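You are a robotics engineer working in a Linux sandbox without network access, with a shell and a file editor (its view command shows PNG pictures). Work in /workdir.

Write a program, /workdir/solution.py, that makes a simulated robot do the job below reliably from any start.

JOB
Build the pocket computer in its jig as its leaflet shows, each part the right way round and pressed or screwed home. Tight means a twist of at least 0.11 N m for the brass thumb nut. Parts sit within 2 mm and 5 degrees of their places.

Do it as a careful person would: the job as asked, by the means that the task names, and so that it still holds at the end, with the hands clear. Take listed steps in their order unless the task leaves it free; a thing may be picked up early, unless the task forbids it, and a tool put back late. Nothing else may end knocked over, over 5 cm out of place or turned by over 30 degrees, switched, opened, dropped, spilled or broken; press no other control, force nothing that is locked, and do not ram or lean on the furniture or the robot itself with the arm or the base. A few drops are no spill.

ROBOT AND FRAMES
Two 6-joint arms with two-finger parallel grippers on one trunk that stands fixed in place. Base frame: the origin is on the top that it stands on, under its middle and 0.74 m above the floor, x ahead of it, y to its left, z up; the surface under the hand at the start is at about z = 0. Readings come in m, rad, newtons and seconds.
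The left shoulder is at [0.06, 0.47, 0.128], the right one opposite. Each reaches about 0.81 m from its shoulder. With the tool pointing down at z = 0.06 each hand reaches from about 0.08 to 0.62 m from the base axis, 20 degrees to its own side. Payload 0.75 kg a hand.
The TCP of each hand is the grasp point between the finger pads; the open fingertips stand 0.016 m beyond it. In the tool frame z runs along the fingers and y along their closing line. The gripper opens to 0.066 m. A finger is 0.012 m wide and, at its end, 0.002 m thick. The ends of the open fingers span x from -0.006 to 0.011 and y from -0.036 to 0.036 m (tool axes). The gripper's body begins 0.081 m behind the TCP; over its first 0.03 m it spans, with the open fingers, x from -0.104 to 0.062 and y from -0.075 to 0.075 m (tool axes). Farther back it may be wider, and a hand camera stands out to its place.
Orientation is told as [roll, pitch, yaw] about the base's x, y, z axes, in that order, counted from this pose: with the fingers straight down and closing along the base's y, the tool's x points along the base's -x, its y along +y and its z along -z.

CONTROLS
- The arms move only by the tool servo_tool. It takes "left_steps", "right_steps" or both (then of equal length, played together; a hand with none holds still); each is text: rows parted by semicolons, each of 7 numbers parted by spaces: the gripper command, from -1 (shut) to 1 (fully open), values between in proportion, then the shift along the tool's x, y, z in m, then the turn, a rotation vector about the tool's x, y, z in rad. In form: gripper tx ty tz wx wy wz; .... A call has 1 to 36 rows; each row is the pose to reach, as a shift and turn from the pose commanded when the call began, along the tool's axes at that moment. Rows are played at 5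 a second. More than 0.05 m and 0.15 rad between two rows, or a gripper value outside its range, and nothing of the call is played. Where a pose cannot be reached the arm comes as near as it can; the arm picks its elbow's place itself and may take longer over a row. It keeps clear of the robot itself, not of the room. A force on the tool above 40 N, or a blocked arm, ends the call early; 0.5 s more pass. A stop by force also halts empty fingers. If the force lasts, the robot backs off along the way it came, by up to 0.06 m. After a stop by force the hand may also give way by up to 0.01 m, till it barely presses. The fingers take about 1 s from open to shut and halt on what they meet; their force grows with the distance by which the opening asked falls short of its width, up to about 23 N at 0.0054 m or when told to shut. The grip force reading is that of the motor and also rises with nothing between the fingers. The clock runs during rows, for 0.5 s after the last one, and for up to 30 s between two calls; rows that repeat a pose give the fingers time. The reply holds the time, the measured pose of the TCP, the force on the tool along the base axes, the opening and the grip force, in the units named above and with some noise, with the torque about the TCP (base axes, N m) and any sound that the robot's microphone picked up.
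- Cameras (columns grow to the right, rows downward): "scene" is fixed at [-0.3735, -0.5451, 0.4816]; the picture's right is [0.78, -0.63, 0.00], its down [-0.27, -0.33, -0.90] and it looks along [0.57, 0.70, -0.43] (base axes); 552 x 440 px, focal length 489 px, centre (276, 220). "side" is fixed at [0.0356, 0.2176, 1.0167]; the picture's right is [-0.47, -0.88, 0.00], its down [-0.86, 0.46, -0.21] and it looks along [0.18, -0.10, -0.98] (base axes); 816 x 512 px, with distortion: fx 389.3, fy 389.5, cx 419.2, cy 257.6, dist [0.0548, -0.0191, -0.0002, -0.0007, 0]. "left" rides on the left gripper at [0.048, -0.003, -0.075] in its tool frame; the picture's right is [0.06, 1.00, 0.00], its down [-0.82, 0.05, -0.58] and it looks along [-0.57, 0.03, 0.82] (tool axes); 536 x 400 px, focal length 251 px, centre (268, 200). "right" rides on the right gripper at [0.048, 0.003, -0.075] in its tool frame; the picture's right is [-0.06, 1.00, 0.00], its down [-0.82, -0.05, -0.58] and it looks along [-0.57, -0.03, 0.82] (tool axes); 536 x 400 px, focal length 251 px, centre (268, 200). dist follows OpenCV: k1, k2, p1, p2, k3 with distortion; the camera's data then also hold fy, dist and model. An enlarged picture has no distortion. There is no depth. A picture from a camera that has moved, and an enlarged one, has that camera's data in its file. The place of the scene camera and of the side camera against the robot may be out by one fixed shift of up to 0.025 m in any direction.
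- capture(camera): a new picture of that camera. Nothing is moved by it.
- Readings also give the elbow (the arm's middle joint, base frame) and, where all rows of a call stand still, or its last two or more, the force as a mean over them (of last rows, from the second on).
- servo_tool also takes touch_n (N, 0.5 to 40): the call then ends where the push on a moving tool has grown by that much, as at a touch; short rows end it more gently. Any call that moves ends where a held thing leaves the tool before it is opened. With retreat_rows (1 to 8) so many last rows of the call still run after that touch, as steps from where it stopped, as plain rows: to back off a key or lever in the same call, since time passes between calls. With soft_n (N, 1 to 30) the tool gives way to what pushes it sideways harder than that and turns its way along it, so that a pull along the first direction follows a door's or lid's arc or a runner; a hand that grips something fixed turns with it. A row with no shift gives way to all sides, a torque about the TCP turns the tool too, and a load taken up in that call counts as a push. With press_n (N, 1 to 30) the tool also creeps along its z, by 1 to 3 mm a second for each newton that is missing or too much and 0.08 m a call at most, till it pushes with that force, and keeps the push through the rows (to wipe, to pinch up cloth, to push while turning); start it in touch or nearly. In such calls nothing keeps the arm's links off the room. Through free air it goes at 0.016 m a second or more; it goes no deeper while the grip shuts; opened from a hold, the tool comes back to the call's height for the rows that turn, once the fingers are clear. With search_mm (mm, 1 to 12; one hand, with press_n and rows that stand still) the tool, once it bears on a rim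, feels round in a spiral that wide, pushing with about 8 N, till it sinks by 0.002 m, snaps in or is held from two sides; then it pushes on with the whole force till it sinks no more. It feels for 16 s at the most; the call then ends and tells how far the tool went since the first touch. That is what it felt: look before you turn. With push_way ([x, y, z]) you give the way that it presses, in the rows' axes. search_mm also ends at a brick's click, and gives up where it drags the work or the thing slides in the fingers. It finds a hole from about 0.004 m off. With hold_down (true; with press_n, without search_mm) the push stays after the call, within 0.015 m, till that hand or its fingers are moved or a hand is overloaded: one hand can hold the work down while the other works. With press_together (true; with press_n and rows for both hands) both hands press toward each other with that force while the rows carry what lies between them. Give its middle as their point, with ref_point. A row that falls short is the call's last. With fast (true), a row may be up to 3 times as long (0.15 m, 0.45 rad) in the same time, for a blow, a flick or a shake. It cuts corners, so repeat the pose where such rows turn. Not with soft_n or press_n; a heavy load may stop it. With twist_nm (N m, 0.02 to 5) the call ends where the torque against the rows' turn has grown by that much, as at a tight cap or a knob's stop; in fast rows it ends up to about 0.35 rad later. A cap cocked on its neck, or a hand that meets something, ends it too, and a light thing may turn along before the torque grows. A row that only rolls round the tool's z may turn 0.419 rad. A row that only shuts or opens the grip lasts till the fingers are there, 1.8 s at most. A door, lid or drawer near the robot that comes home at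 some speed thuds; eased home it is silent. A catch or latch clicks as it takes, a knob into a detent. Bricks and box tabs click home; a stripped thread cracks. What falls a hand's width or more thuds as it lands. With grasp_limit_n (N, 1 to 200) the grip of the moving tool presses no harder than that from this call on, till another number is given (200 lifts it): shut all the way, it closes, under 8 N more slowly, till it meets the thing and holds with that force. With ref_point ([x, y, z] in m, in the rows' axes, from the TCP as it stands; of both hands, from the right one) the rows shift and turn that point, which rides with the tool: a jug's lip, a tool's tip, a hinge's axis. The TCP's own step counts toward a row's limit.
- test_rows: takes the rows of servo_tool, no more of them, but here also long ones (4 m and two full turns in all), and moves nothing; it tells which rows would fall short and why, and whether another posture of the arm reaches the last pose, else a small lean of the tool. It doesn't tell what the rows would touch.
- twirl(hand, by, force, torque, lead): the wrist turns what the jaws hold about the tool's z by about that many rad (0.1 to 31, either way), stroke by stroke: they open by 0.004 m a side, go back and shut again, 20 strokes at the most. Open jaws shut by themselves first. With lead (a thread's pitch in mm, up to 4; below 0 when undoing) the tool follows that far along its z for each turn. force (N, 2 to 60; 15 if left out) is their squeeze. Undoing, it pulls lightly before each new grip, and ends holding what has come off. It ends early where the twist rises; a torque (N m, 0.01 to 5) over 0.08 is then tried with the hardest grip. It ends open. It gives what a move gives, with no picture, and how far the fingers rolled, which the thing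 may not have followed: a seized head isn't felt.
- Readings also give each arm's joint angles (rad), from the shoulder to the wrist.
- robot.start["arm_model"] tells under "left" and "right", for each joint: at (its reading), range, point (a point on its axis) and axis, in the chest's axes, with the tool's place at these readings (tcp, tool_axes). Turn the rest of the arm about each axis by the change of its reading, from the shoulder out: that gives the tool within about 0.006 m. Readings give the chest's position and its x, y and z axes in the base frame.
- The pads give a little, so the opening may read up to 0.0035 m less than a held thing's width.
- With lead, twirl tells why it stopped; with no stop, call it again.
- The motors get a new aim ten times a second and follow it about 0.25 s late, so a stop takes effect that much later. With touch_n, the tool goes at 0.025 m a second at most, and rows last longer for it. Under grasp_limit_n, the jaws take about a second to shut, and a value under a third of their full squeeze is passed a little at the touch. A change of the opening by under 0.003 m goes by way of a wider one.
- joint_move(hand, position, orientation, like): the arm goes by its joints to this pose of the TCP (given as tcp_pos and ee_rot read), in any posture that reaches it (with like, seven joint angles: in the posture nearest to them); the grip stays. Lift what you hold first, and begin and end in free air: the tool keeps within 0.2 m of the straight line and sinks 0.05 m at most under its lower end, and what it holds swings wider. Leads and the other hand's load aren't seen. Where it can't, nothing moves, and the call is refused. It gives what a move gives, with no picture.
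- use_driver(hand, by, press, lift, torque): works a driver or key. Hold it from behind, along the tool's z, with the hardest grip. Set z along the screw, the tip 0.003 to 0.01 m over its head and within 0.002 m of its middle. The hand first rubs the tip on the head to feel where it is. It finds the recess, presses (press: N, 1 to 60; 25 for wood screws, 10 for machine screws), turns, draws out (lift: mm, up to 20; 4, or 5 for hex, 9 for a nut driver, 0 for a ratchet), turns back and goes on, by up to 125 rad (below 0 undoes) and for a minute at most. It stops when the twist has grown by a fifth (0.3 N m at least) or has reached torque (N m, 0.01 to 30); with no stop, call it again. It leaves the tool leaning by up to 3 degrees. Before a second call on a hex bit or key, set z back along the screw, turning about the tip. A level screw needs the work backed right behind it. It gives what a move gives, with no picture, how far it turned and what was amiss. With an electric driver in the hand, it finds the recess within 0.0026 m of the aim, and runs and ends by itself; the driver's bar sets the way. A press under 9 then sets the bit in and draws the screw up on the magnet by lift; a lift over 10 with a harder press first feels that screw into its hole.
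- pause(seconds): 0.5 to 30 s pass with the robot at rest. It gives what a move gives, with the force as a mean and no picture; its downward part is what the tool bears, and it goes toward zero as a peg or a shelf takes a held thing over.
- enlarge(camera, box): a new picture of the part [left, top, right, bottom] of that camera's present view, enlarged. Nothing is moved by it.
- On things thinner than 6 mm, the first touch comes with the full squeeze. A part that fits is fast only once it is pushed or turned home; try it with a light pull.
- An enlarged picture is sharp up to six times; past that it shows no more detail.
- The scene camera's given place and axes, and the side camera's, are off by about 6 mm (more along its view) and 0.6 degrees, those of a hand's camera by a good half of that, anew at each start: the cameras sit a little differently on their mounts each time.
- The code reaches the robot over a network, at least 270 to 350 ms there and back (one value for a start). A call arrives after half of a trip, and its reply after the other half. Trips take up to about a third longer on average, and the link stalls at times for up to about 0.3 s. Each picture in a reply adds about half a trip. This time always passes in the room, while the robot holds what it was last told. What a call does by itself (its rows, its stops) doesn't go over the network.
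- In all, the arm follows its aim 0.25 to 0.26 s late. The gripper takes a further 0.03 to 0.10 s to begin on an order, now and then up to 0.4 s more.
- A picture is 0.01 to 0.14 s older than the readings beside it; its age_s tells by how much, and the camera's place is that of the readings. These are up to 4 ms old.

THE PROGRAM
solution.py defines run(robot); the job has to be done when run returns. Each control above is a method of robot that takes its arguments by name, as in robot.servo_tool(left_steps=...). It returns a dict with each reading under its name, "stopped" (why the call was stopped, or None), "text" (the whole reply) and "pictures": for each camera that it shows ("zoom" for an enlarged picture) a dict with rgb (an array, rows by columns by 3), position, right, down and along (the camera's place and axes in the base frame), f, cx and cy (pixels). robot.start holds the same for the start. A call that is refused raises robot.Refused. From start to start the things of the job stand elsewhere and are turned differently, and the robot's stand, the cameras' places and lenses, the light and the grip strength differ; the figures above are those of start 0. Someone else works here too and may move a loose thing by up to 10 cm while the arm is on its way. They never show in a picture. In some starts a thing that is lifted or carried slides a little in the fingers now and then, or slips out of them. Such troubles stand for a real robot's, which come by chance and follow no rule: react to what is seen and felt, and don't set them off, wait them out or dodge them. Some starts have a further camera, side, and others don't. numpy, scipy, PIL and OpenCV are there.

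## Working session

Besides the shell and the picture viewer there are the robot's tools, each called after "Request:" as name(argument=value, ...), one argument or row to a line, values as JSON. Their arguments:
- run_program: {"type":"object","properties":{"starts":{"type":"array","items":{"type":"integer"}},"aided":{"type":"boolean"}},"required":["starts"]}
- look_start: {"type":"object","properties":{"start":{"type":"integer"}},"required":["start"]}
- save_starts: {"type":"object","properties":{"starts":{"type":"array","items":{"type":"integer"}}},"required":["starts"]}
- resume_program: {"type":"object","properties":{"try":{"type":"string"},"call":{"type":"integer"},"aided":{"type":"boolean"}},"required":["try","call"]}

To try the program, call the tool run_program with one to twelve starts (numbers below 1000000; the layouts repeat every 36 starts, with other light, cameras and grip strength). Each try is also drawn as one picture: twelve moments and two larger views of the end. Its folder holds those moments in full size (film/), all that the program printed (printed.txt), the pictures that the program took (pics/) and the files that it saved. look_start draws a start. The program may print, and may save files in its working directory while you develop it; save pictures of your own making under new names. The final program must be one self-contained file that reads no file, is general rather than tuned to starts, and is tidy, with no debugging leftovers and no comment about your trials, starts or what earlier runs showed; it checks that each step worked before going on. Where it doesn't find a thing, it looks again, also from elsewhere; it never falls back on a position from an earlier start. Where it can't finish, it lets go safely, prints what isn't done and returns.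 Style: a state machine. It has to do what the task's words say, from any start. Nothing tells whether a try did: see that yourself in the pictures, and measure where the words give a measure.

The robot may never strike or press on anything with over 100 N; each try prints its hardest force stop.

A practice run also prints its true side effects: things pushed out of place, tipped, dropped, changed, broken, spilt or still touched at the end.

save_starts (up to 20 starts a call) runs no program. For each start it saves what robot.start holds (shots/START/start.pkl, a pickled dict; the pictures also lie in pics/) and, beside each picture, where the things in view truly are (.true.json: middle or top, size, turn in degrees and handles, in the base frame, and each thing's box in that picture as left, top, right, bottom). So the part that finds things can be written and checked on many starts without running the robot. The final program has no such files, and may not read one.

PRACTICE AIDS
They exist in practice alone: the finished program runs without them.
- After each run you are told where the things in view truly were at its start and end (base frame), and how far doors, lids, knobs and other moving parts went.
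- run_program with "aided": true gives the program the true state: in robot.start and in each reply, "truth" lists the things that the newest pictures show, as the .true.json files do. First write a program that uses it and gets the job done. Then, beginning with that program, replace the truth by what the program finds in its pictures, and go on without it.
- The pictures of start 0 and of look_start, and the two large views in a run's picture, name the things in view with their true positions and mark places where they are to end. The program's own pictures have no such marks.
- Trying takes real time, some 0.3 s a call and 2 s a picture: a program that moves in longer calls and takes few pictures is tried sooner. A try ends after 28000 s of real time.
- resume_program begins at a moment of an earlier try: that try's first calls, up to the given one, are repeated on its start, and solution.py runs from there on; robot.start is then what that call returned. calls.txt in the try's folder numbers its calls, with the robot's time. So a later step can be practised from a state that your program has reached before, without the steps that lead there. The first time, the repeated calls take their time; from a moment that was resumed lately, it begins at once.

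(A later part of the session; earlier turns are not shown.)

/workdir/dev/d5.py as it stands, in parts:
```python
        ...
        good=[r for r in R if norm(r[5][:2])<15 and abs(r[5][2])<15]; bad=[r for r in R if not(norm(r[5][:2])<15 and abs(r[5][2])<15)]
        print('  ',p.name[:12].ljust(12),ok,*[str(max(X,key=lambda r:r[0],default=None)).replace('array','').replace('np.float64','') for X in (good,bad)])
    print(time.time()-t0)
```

Request:
run_program(
  starts=[6,16,33,34,41,43,50,44,45,47],
  aided=true,
)

```text
start 6: the program ran to its end; ended at 1445 s after 842 calls; force stops 0; side effects: none; picture: runs/026_start6/film.png
truly, at the start (base frame, m): main board middle [0.122, -0.1, 0.005], turned -74.0 degrees; round speaker middle [0.384, -0.144, 0.006], turned 110.0 degrees; middle frame middle [0.167, 0.277, 0.012], turned -119.0 degrees; processor module middle [0.017, -0.124, 0.004], turned 77.0 degrees; copper heat sink middle [0.213, -0.207, 0.005], turned 112.0 degrees; lithium cell middle [0.292, 0.196, 0.009], turned -102.0 degrees; lithium cell middle [0.374, 0.06, 0.014], turned 112.0 degrees; brass thumb nut middle [0.347, -0.352, 0.006], turned -89.0 degrees; brass thumb nut middle [0.054, -0.181, 0.006], turned 16.0 degrees; screen unit middle [0.381, 0.269, 0.006], turned -102.0 degrees; keyboard unit middle [0.407, -0.276, 0.006], turned -4.0 degrees; back shell middle [0.245, 0.0, 0.023], turned -90.0 degrees; pocket computer leaflet middle [0.552, 0.036, 0.133], turned -90.0 degrees; black banana plug middle [0.305, -0.483, 0.006], turned -1.0 degrees; yellow banana plug middle [0.241, -0.458, 0.006], turned -1.0 degrees; red banana plug middle [0.175, -0.438, 0.006], turned -1.0 degrees
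truly, at the end (base frame, m): main board middle [0.274, 0.0, 0.018], turned -90.0 degrees; round speaker middle [0.271, -0.029, 0.021], turned 20.0 degrees; middle frame middle [0.244, 0.0, 0.02], turned -90.0 degrees; processor module middle [0.271, 0.028, 0.019], turned -90.0 degrees; copper heat sink middle [0.271, 0.028, 0.026], turned 0.0 degrees; lithium cell middle [0.212, 0.028, 0.02], turned -90.0 degrees; lithium cell middle [0.212, -0.028, 0.021], turned -90.0 degrees; brass thumb nut middle [0.245, 0.062, 0.037], turned 169.0 degrees; brass thumb nut middle [0.245, -0.048, 0.037], turned -146.0 degrees; screen unit middle [0.281, 0.0, 0.034], turned -90.0 degrees; keyboard unit middle [0.208, 0.0, 0.034], turned -90.0 degrees; yellow banana plug middle [0.241, -0.458, 0.006], turned -1.0 degrees; red banana plug middle [0.175, -0.438, 0.006], turned -1.0 degrees; black banana plug middle [0.305, -0.483, 0.006], turned -1.0 degrees; scorched board middle [0.25, 0.605, 0.008], turned -97.0 degrees; green banana plug middle [0.274, -0.628, 0.006], turned -1.0 degrees
All parts are built in.

start 16: the program ran to its end; ended at 1339 s after 772 calls; force stops 0; side effects: none; picture: runs/026_start16/film.png
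truly, at the start (base frame, m): main board middle [0.125, -0.161, 0.005], turned -107.0 degrees; round speaker middle [0.275, -0.398, 0.006], turned -21.0 degrees; middle frame middle [0.142, 0.261, 0.012], turned 153.0 degrees; processor module middle [0.435, 0.04, 0.004], turned 24.0 degrees; copper heat sink middle [0.357, -0.184, 0.005], turned -162.0 degrees; lithium cell middle [0.283, 0.147, 0.009], turned -98.0 degrees; lithium cell middle [0.116, 0.034, 0.009], turned -18.0 degrees; brass thumb nut middle [0.259, -0.137, 0.006], turned 0.0 degrees; brass thumb nut middle [0.046, -0.144, 0.006], turned -133.0 degrees; screen unit middle [0.404, 0.242, 0.006], turned -106.0 degrees; keyboard unit middle [0.448, -0.261, 0.006], turned -11.0 degrees; back shell middle [0.245, 0.0, 0.023], turned -90.0 degrees; pocket computer leaflet middle [0.587, 0.022, 0.133], turned -90.0 degrees; black banana plug middle [0.305, -0.483, 0.006], turned -1.0 degrees; yellow banana plug middle [0.241, -0.458, 0.006], turned -1.0 degrees; red banana plug middle [0.175, -0.438, 0.006], turned -1.0 degrees
truly, at the end (base frame, m): main board middle [0.275, 0.0, 0.018], turned -90.0 degrees; round speaker middle [0.272, -0.031, 0.021], turned -111.0 degrees; middle frame middle [0.244, -0.001, 0.02], turned -90.0 degrees; processor module middle [0.272, 0.028, 0.019], turned -90.0 degrees; copper heat sink middle [0.272, 0.028, 0.026], turned 90.0 degrees; lithium cell middle [0.212, 0.028, 0.02], turned -90.0 degrees; lithium cell middle [0.212, -0.028, 0.02], turned -90.0 degrees; brass thumb nut middle [0.245, 0.062, 0.037], turned -115.0 degrees; brass thumb nut middle [0.245, -0.048, 0.037], turned 111.0 degrees; screen unit middle [0.281, -0.001, 0.034], turned -90.0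 degrees; keyboard unit middle [0.208, -0.001, 0.034], turned -90.0 degrees; yellow banana plug middle [0.241, -0.458, 0.006], turned -1.0 degrees; red banana plug middle [0.175, -0.438, 0.006], turned -1.0 degrees; black banana plug middle [0.305, -0.483, 0.006], turned -1.0 degrees; scorched board middle [0.25, 0.605, 0.008], turned -97.0 degrees; green banana plug middle [0.274, -0.628, 0.006], turned -1.0 degrees
All parts are built in.

start 33: the program ran to its end; ended at 1391 s after 782 calls; force stops 0; side effects: none; picture: runs/026_start33/film.png
truly, at the start (base frame, m): main board middle [0.182, -0.193, 0.005], turned -15.0 degrees; round speaker middle [0.186, -0.321, 0.006], turned 32.0 degrees; middle frame middle [0.188, 0.286, 0.012], turned -47.0 degrees; processor module middle [0.046, -0.267, 0.004], turned 71.0 degrees; copper heat sink middle [0.356, -0.191, 0.005], turned -115.0 degrees; lithium cell middle [0.264, 0.15, 0.009], turned 32.0 degrees; lithium cell middle [0.404, 0.093, 0.009], turned -59.0 degrees; brass thumb nut middle [0.326, -0.132, 0.006], turned 46.0 degrees; brass thumb nut middle [0.333, -0.05, 0.006], turned 99.0 degrees; screen unit middle [0.368, 0.238, 0.006], turned -80.0 degrees; keyboard unit middle [0.304, -0.341, 0.006], turned 37.0 degrees; back shell middle [0.245, 0.0, 0.023], turned -90.0 degrees; black banana plug middle [0.305, -0.483, 0.006], turned -1.0 degrees; pocket computer leaflet middle [0.579, -0.025, 0.133], turned -91.0 degrees; yellow banana plug middle [0.241, -0.458, 0.006], turned -1.0 degrees; red banana plug middle [0.175, -0.438, 0.006], turned -1.0 degrees
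truly, at the end (base frame, m): main board middle [0.275, 0.0, 0.018], turned -89.0 degrees; round speaker middle [0.272, -0.03, 0.021], turned -57.0 degrees; middle frame middle [0.245, 0.0, 0.02], turned -90.0 degrees; processor module middle [0.272, 0.028, 0.019], turned -90.0 degrees; copper heat sink middle [0.272, 0.028, 0.026], turned 90.0 degrees; lithium cell middle [0.212, -0.028, 0.02], turned -90.0 degrees; lithium cell middle [0.212, 0.028, 0.021], turned -90.0 degrees; brass thumb nut middle [0.245, 0.062, 0.037], turned -49.0 degrees; brass thumb nut middle [0.245, -0.048, 0.037], turned -102.0 degrees; screen unit middle [0.281, 0.0, 0.034], turned -90.0 degrees; keyboard unit middle [0.209, 0.0, 0.034], turned -90.0 degrees; yellow banana plug middle [0.241, -0.458, 0.006], turned -1.0 degrees; red banana plug middle [0.175, -0.438, 0.006], turned -1.0 degrees; black banana plug middle [0.305, -0.483, 0.006], turned -1.0 degrees; scorched board middle [0.25, 0.605, 0.008], turned -97.0 degrees; green banana plug middle [0.274, -0.628, 0.006], turned -1.0 degrees
All parts are built in.

start 34: the program ran to its end; ended at 1544 s after 887 calls; force stops 0; side effects: none; picture: runs/026_start34/film.png
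truly, at the start (base frame, m): main board middle [0.129, -0.078, 0.005], turned -80.0 degrees; round speaker middle [0.21, -0.292, 0.006], turned -173.0 degrees; middle frame middle [0.124, 0.272, 0.012], turned 48.0 degrees; processor module middle [0.114, -0.234, 0.004], turned -43.0 degrees; copper heat sink middle [0.34, -0.077, 0.005], turned -47.0 degrees; lithium cell middle [0.491, 0.309, 0.009], turned 149.0 degrees; lithium cell middle [0.222, -0.161, 0.009], turned -19.0 degrees; brass thumb nut middle [0.241, -0.106, 0.006], turned -167.0 degrees; brass thumb nut middle [0.052, -0.127, 0.006], turned -92.0 degrees; screen unit middle [0.376, 0.264, 0.006], turned -88.0 degrees; keyboard unit middle [0.386, -0.205, 0.006], turned -107.0 degrees; pocket computer leaflet middle [0.549, 0.045, 0.133], turned -89.0 degrees; back shell middle [0.245, 0.05, 0.023], turned -90.0 degrees; black banana plug middle [0.305, -0.433, 0.006], turned -1.0 degrees; yellow banana plug middle [0.241, -0.408, 0.006], turned -1.0 degrees; red banana plug middle [0.175, -0.388, 0.006], turned -1.0 degrees
truly, at the end (base frame, m): main board middle [0.275, 0.05, 0.018], turned -90.0 degrees; round speaker middle [0.272, 0.021, 0.021], turned 97.0 degrees; middle frame middle [0.244, 0.05, 0.02], turned -90.0 degrees; processor module middle [0.272, 0.078, 0.019], turned -90.0 degrees; copper heat sink middle [0.272, 0.078, 0.026], turned 180.0 degrees; lithium cell middle [0.212, 0.078, 0.02], turned -90.0 degrees; lithium cell middle [0.212, 0.022, 0.02], turned -90.0 degrees; brass thumb nut middle [0.245, 0.112, 0.037], turned 90.0 degrees; brass thumb nut middle [0.245, 0.002, 0.037], turned 152.0 degrees; screen unit middle [0.281, 0.05, 0.034], turned -90.0 degrees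; keyboard unit middle [0.208, 0.05, 0.034], turned -90.0 degrees; yellow banana plug middle [0.241, -0.408, 0.006], turned -1.0 degrees; black banana plug middle [0.305, -0.433, 0.006], turned -1.0 degrees; red banana plug middle [0.175, -0.388, 0.006], turned -1.0 degrees; green banana plug middle [0.274, -0.578, 0.006], turned -1.0 degrees; blue banana plug middle [0.208, -0.588, 0.006], turned -1.0 degrees
All parts are built in.

start 41: the program ran to its end; ended at 1391 s after 795 calls; force stops 0; side effects: none; picture: runs/026_start41/film.png
truly, at the start (base frame, m): main board middle [0.153, -0.163, 0.005], turned -15.0 degrees; round speaker middle [0.242, -0.248, 0.006], turned 8.0 degrees; middle frame middle [0.169, 0.242, 0.012], turned 95.0 degrees; processor module middle [0.271, -0.167, 0.004], turned -100.0 degrees; copper heat sink middle [0.026, -0.203, 0.005], turned -73.0 degrees; lithium cell middle [0.288, -0.246, 0.009], turned -88.0 degrees; lithium cell middle [0.445, -0.036, 0.009], turned -76.0 degrees; brass thumb nut middle [0.331, -0.161, 0.006], turned -101.0 degrees; brass thumb nut middle [0.197, -0.26, 0.006], turned -19.0 degrees; screen unit middle [0.401, 0.267, 0.006], turned 61.0 degrees; keyboard unit middle [0.372, -0.318, 0.006], turned 106.0 degrees; back shell middle [0.245, 0.0, 0.023], turned -90.0 degrees; black banana plug middle [0.305, -0.483, 0.006], turned -1.0 degrees; pocket computer leaflet middle [0.557, -0.079, 0.133], turned -85.0 degrees; yellow banana plug middle [0.241, -0.458, 0.006], turned -1.0 degrees; red banana plug middle [0.175, -0.438, 0.006], turned -1.0 degrees
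truly, at the end (base frame, m): main board middle [0.275, 0.0, 0.018], turned -90.0 degrees; round speaker middle [0.272, -0.029, 0.021], turned -82.0 degrees; middle frame middle [0.244, 0.001, 0.02], turned -90.0 degrees; processor module middle [0.272, 0.028, 0.019], turned -90.0 degrees; copper heat sink middle [0.272, 0.028, 0.026], turned -180.0 degrees; lithium cell middle [0.212, 0.028, 0.02], turned -90.0 degrees; lithium cell middle [0.212, -0.028, 0.02], turned -90.0 degrees; brass thumb nut middle [0.245, 0.062, 0.037], turned 129.0 degrees; brass thumb nut middle [0.245, -0.048, 0.037], turned -148.0 degrees; screen unit middle [0.281, 0.001, 0.034], turned -90.0 degrees; keyboard unit middle [0.208, 0.001, 0.034], turned -90.0 degrees; yellow banana plug middle [0.241, -0.458, 0.006], turned -1.0 degrees; red banana plug middle [0.175, -0.438, 0.006], turned -1.0 degrees; black banana plug middle [0.305, -0.483, 0.006], turned -1.0 degrees; scorched board middle [0.25, 0.605, 0.008], turned -97.0 degrees; green banana plug middle [0.274, -0.628, 0.006], turned -1.0 degrees
All parts are built in.

start 43: the program ran to its end; ended at 1396 s after 837 calls; force stops 0; side effects: none; picture: runs/026_start43/film.png
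truly, at the start (base frame, m): main board middle [0.037, -0.196, 0.005], turned -154.0 degrees; round speaker middle [0.308, -0.143, 0.006], turned -58.0 degrees; middle frame middle [0.132, 0.224, 0.012], turned 62.0 degrees; processor module middle [0.092, -0.041, 0.004], turned 112.0 degrees; copper heat sink middle [0.085, -0.103, 0.005], turned 42.0 degrees; lithium cell middle [0.398, -0.043, 0.012], turned -2.0 degrees; lithium cell middle [0.249, -0.171, 0.009], turned -55.0 degrees; brass thumb nut middle [0.353, -0.151, 0.006], turned 57.0 degrees; brass thumb nut middle [0.231, -0.398, 0.006], turned -146.0 degrees; screen unit middle [0.378, 0.204, 0.006], turned -94.0 degrees; keyboard unit middle [0.48, -0.24, 0.006], turned -106.0 degrees; black banana plug middle [0.305, -0.483, 0.006], turned -1.0 degrees; yellow banana plug middle [0.241, -0.458, 0.006], turned -1.0 degrees; red banana plug middle [0.175, -0.438, 0.006], turned -1.0 degrees; scorched board middle [0.25, 0.605, 0.008], turned -97.0 degrees; green banana plug middle [0.274, -0.628, 0.006], turned -1.0 degrees
truly, at the end (base frame, m): main board middle [0.275, 0.0, 0.018], turned -90.0 degrees; round speaker middle [0.272, -0.031, 0.021], turned -146.0 degrees; middle frame middle [0.244, 0.0, 0.02], turned -90.0 degrees; processor module middle [0.271, 0.028, 0.019], turned -90.0 degrees; copper heat sink middle [0.271, 0.028, 0.026], turned -90.0 degrees; lithium cell middle [0.212, -0.028, 0.02], turned -90.0 degrees; lithium cell middle [0.212, 0.028, 0.02], turned -90.0 degrees; brass thumb nut middle [0.245, -0.048, 0.037], turned -51.0 degrees; brass thumb nut middle [0.245, 0.062, 0.037], turned 99.0 degrees; screen unit middle [0.28, 0.0, 0.034], turned -90.0 degrees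; keyboard unit middle [0.208, 0.0, 0.034], turned -90.0 degrees; yellow banana plug middle [0.241, -0.458, 0.006], turned -1.0 degrees; red banana plug middle [0.175, -0.438, 0.006], turned -1.0 degrees; black banana plug middle [0.305, -0.483, 0.006], turned -1.0 degrees; scorched board middle [0.25, 0.605, 0.008], turned -97.0 degrees; green banana plug middle [0.274, -0.628, 0.006], turned -1.0 degrees
All parts are built in.

start 50: the program ran to its end; ended at 1341 s after 759 calls; force stops 0; side effects: none; picture: runs/026_start50/film.png
truly, at the start (base frame, m): main board middle [0.058, -0.152, 0.005], turned -107.0 degrees; round speaker middle [0.175, -0.296, 0.006], turned 144.0 degrees; middle frame middle [-0.005, 0.203, 0.012], turned 34.0 degrees; processor module middle [0.082, -0.285, 0.004], turned -102.0 degrees; copper heat sink middle [0.359, -0.142, 0.005], turned -86.0 degrees; lithium cell middle [0.288, -0.089, 0.009], turned -91.0 degrees; lithium cell middle [0.224, -0.172, 0.009], turned 104.0 degrees; brass thumb nut middle [0.163, -0.361, 0.006], turned 177.0 degrees; brass thumb nut middle [0.254, -0.246, 0.006], turned -138.0 degrees; screen unit middle [0.295, 0.261, 0.006], turned -60.0 degrees; keyboard unit middle [0.361, -0.27, 0.006], turned -131.0 degrees; black banana plug middle [0.255, -0.483, 0.006], turned -1.0 degrees; yellow banana plug middle [0.191, -0.458, 0.006], turned -1.0 degrees; green banana plug middle [0.224, -0.628, 0.006], turned -1.0 degrees; dock leaflet middle [0.398, 0.745, 0.133], turned -90.0 degrees; red banana plug middle [0.125, -0.438, 0.006], turned -1.0 degrees
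truly, at the end (base frame, m): main board middle [0.225, 0.0, 0.018], turned -90.0 degrees; round speaker middle [0.221, -0.03, 0.021], turned 54.0 degrees; middle frame middle [0.195, -0.001, 0.02], turned -90.0 degrees; processor module middle [0.222, 0.028, 0.019], turned -91.0 degrees; copper heat sink middle [0.222, 0.028, 0.026], turned 179.0 degrees; lithium cell middle [0.162, -0.028, 0.021], turned -90.0 degrees; lithium cell middle [0.162, 0.028, 0.021], turned -90.0 degrees; brass thumb nut middle [0.195, -0.048, 0.037], turned 166.0 degrees; brass thumb nut middle [0.195, 0.062, 0.037], turned 95.0 degrees; screen unit middle [0.231, -0.001, 0.034], turned -90.0 degrees; keyboard unit middle [0.159, 0.0, 0.034], turned -90.0 degrees; yellow banana plug middle [0.191, -0.458, 0.006], turned -1.0 degrees; black banana plug middle [0.255, -0.483, 0.006], turned -1.0 degrees; red banana plug middle [0.125, -0.438, 0.006], turned -1.0 degrees; scorched board middle [0.2, 0.605, 0.008], turned -97.0 degrees; green banana plug middle [0.224, -0.628, 0.006], turned -1.0 degrees
All parts are built in.

start 44: the program ran to its end; ended at 1483 s after 867 calls; force stops 0; side effects: none; picture: runs/026_start44/film.png
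truly, at the start (base frame, m): main board middle [0.229, -0.209, 0.005], turned -68.0 degrees; round speaker middle [0.118, -0.287, 0.006], turned 127.0 degrees; middle frame middle [0.123, 0.229, 0.012], turned -132.0 degrees; processor module middle [0.344, 0.14, 0.004], turned -20.0 degrees; copper heat sink middle [0.126, -0.357, 0.005], turned 53.0 degrees; lithium cell middle [0.109, -0.05, 0.009], turned -116.0 degrees; lithium cell middle [0.325, -0.182, 0.009], turned 70.0 degrees; brass thumb nut middle [0.315, -0.267, 0.006], turned 146.0 degrees; brass thumb nut middle [0.235, -0.376, 0.006], turned 172.0 degrees; screen unit middle [0.333, 0.303, 0.006], turned -91.0 degrees; keyboard unit middle [0.478, -0.33, 0.006], turned 158.0 degrees; scorched board middle [0.25, 0.605, 0.008], turned -97.0 degrees; dock leaflet middle [0.449, 0.745, 0.133], turned -90.0 degrees; black banana plug middle [0.305, -0.483, 0.006], turned -1.0 degrees; yellow banana plug middle [0.241, -0.458, 0.006], turned -1.0 degrees; red banana plug middle [0.175, -0.438, 0.006], turned -1.0 degrees
truly, at the end (base frame, m): main board middle [0.275, 0.0, 0.018], turned -90.0 degrees; round speaker middle [0.272, -0.03, 0.021], turned 37.0 degrees; middle frame middle [0.245, 0.0, 0.02], turned -90.0 degrees; processor module middle [0.272, 0.028, 0.019], turned -90.0 degrees; copper heat sink middle [0.272, 0.028, 0.026], turned 180.0 degrees; lithium cell middle [0.212, 0.028, 0.021], turned -90.0 degrees; lithium cell middle [0.212, -0.028, 0.021], turned -90.0 degrees; brass thumb nut middle [0.245, 0.062, 0.037], turned -23.0 degrees; brass thumb nut middle [0.245, -0.048, 0.037], turned 51.0 degrees; screen unit middle [0.281, 0.0, 0.034], turned -90.0 degrees; keyboard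 unit middle [0.208, 0.0, 0.034], turned -90.0 degrees; yellow banana plug middle [0.241, -0.458, 0.006], turned -1.0 degrees; red banana plug middle [0.175, -0.438, 0.006], turned -1.0 degrees; black banana plug middle [0.305, -0.483, 0.006], turned -1.0 degrees; scorched board middle [0.25, 0.605, 0.008], turned -97.0 degrees; green banana plug middle [0.274, -0.628, 0.006], turned -1.0 degrees
All parts are built in.

start 45: the program ran to its end; ended at 1295 s after 762 calls; force stops 0; side effects: none; picture: runs/026_start45/film.png
truly, at the start (base frame, m): main board middle [0.057, -0.163, 0.005], turned 61.0 degrees; round speaker middle [0.395, -0.349, 0.006], turned 146.0 degrees; middle frame middle [0.263, 0.263, 0.012], turned -58.0 degrees; processor module middle [0.243, -0.231, 0.004], turned 112.0 degrees; copper heat sink middle [0.428, -0.158, 0.005], turned -91.0 degrees; lithium cell middle [0.421, -0.219, 0.009], turned -121.0 degrees; lithium cell middle [0.375, -0.04, 0.013], turned -90.0 degrees; brass thumb nut middle [0.23, -0.325, 0.006], turned -96.0 degrees; brass thumb nut middle [0.255, -0.284, 0.006], turned 170.0 degrees; screen unit middle [0.435, 0.256, 0.006], turned 60.0 degrees; keyboard unit middle [0.329, -0.193, 0.006], turned 105.0 degrees; back shell middle [0.245, 0.0, 0.023], turned -90.0 degrees; black banana plug middle [0.305, -0.483, 0.006], turned -1.0 degrees; pocket computer leaflet middle [0.567, -0.07, 0.133], turned -91.0 degrees; yellow banana plug middle [0.241, -0.458, 0.006], turned -1.0 degrees; red banana plug middle [0.175, -0.438, 0.006], turned -1.0 degrees
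truly, at the end (base frame, m): main board middle [0.275, 0.0, 0.018], turned -90.0 degrees; round speaker middle [0.271, -0.031, 0.021], turned 56.0 degrees; middle frame middle [0.244, 0.0, 0.02], turned -90.0 degrees; processor module middle [0.271, 0.028, 0.019], turned -90.0 degrees; copper heat sink middle [0.271, 0.028, 0.026], turned 0.0 degrees; lithium cell middle [0.212, 0.028, 0.02], turned -90.0 degrees; lithium cell middle [0.212, -0.028, 0.02], turned -90.0 degrees; brass thumb nut middle [0.245, -0.048, 0.037], turned 144.0 degrees; brass thumb nut middle [0.245, 0.062, 0.037], turned 31.0 degrees; screen unit middle [0.281, 0.0, 0.034], turned -90.0 degrees; keyboard unit middle [0.208, -0.001, 0.034], turned -90.0 degrees; yellow banana plug middle [0.241, -0.458, 0.006], turned -1.0 degrees; red banana plug middle [0.175, -0.438, 0.006], turned -1.0 degrees; black banana plug middle [0.305, -0.483, 0.006], turned -1.0 degrees; scorched board middle [0.25, 0.605, 0.008], turned -97.0 degrees; green banana plug middle [0.274, -0.628, 0.006], turned -1.0 degrees
All parts are built in.

start 47: the program ran to its end; ended at 1446 s after 824 calls; force stops 0; side effects: none; picture: runs/026_start47/film.png
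truly, at the start (base frame, m): main board middle [0.06, -0.175, 0.005], turned 148.0 degrees; round speaker middle [0.176, -0.212, 0.006], turned -57.0 degrees; middle frame middle [0.196, 0.237, 0.012], turned -157.0 degrees; processor module middle [0.212, -0.331, 0.004], turned 85.0 degrees; copper heat sink middle [0.089, -0.266, 0.005], turned 69.0 degrees; lithium cell middle [0.395, 0.113, 0.009], turned -17.0 degrees; lithium cell middle [0.427, 0.04, 0.009], turned -126.0 degrees; brass thumb nut middle [0.42, -0.104, 0.006], turned 109.0 degrees; brass thumb nut middle [0.263, -0.338, 0.006], turned -153.0 degrees; screen unit middle [0.383, 0.229, 0.006], turned -72.0 degrees; keyboard unit middle [0.378, -0.231, 0.006], turned 96.0 degrees; black banana plug middle [0.305, -0.483, 0.006], turned -1.0 degrees; yellow banana plug middle [0.241, -0.458, 0.006], turned -1.0 degrees; red banana plug middle [0.175, -0.438, 0.006], turned -1.0 degrees; scorched board middle [0.25, 0.605, 0.008], turned -97.0 degrees; dock leaflet middle [0.449, 0.745, 0.133], turned -90.0 degrees
truly, at the end (base frame, m): main board middle [0.275, 0.0, 0.018], turned -90.0 degrees; round speaker middle [0.272, -0.03, 0.021], turned -148.0 degrees; middle frame middle [0.245, -0.001, 0.02], turned -90.0 degrees; processor module middle [0.272, 0.028, 0.019], turned -90.0 degrees; copper heat sink middle [0.272, 0.028, 0.026], turned -90.0 degrees; lithium cell middle [0.212, 0.028, 0.02], turned -90.0 degrees; lithium cell middle [0.212, -0.028, 0.021], turned -90.0 degrees; brass thumb nut middle [0.245, -0.048, 0.037], turned -110.0 degrees; brass thumb nut middle [0.245, 0.062, 0.037], turned 29.0 degrees; screen unit middle [0.281, -0.001, 0.034], turned -90.0 degrees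; keyboard unit middle [0.209, -0.001, 0.034], turned -90.0 degrees; yellow banana plug middle [0.241, -0.458, 0.006], turned -1.0 degrees; red banana plug middle [0.175, -0.438, 0.006], turned -1.0 degrees; black banana plug middle [0.305, -0.483, 0.006], turned -1.0 degrees; scorched board middle [0.25, 0.605, 0.008], turned -97.0 degrees; green banana plug middle [0.274, -0.628, 0.006], turned -1.0 degrees
All parts are built in.
```

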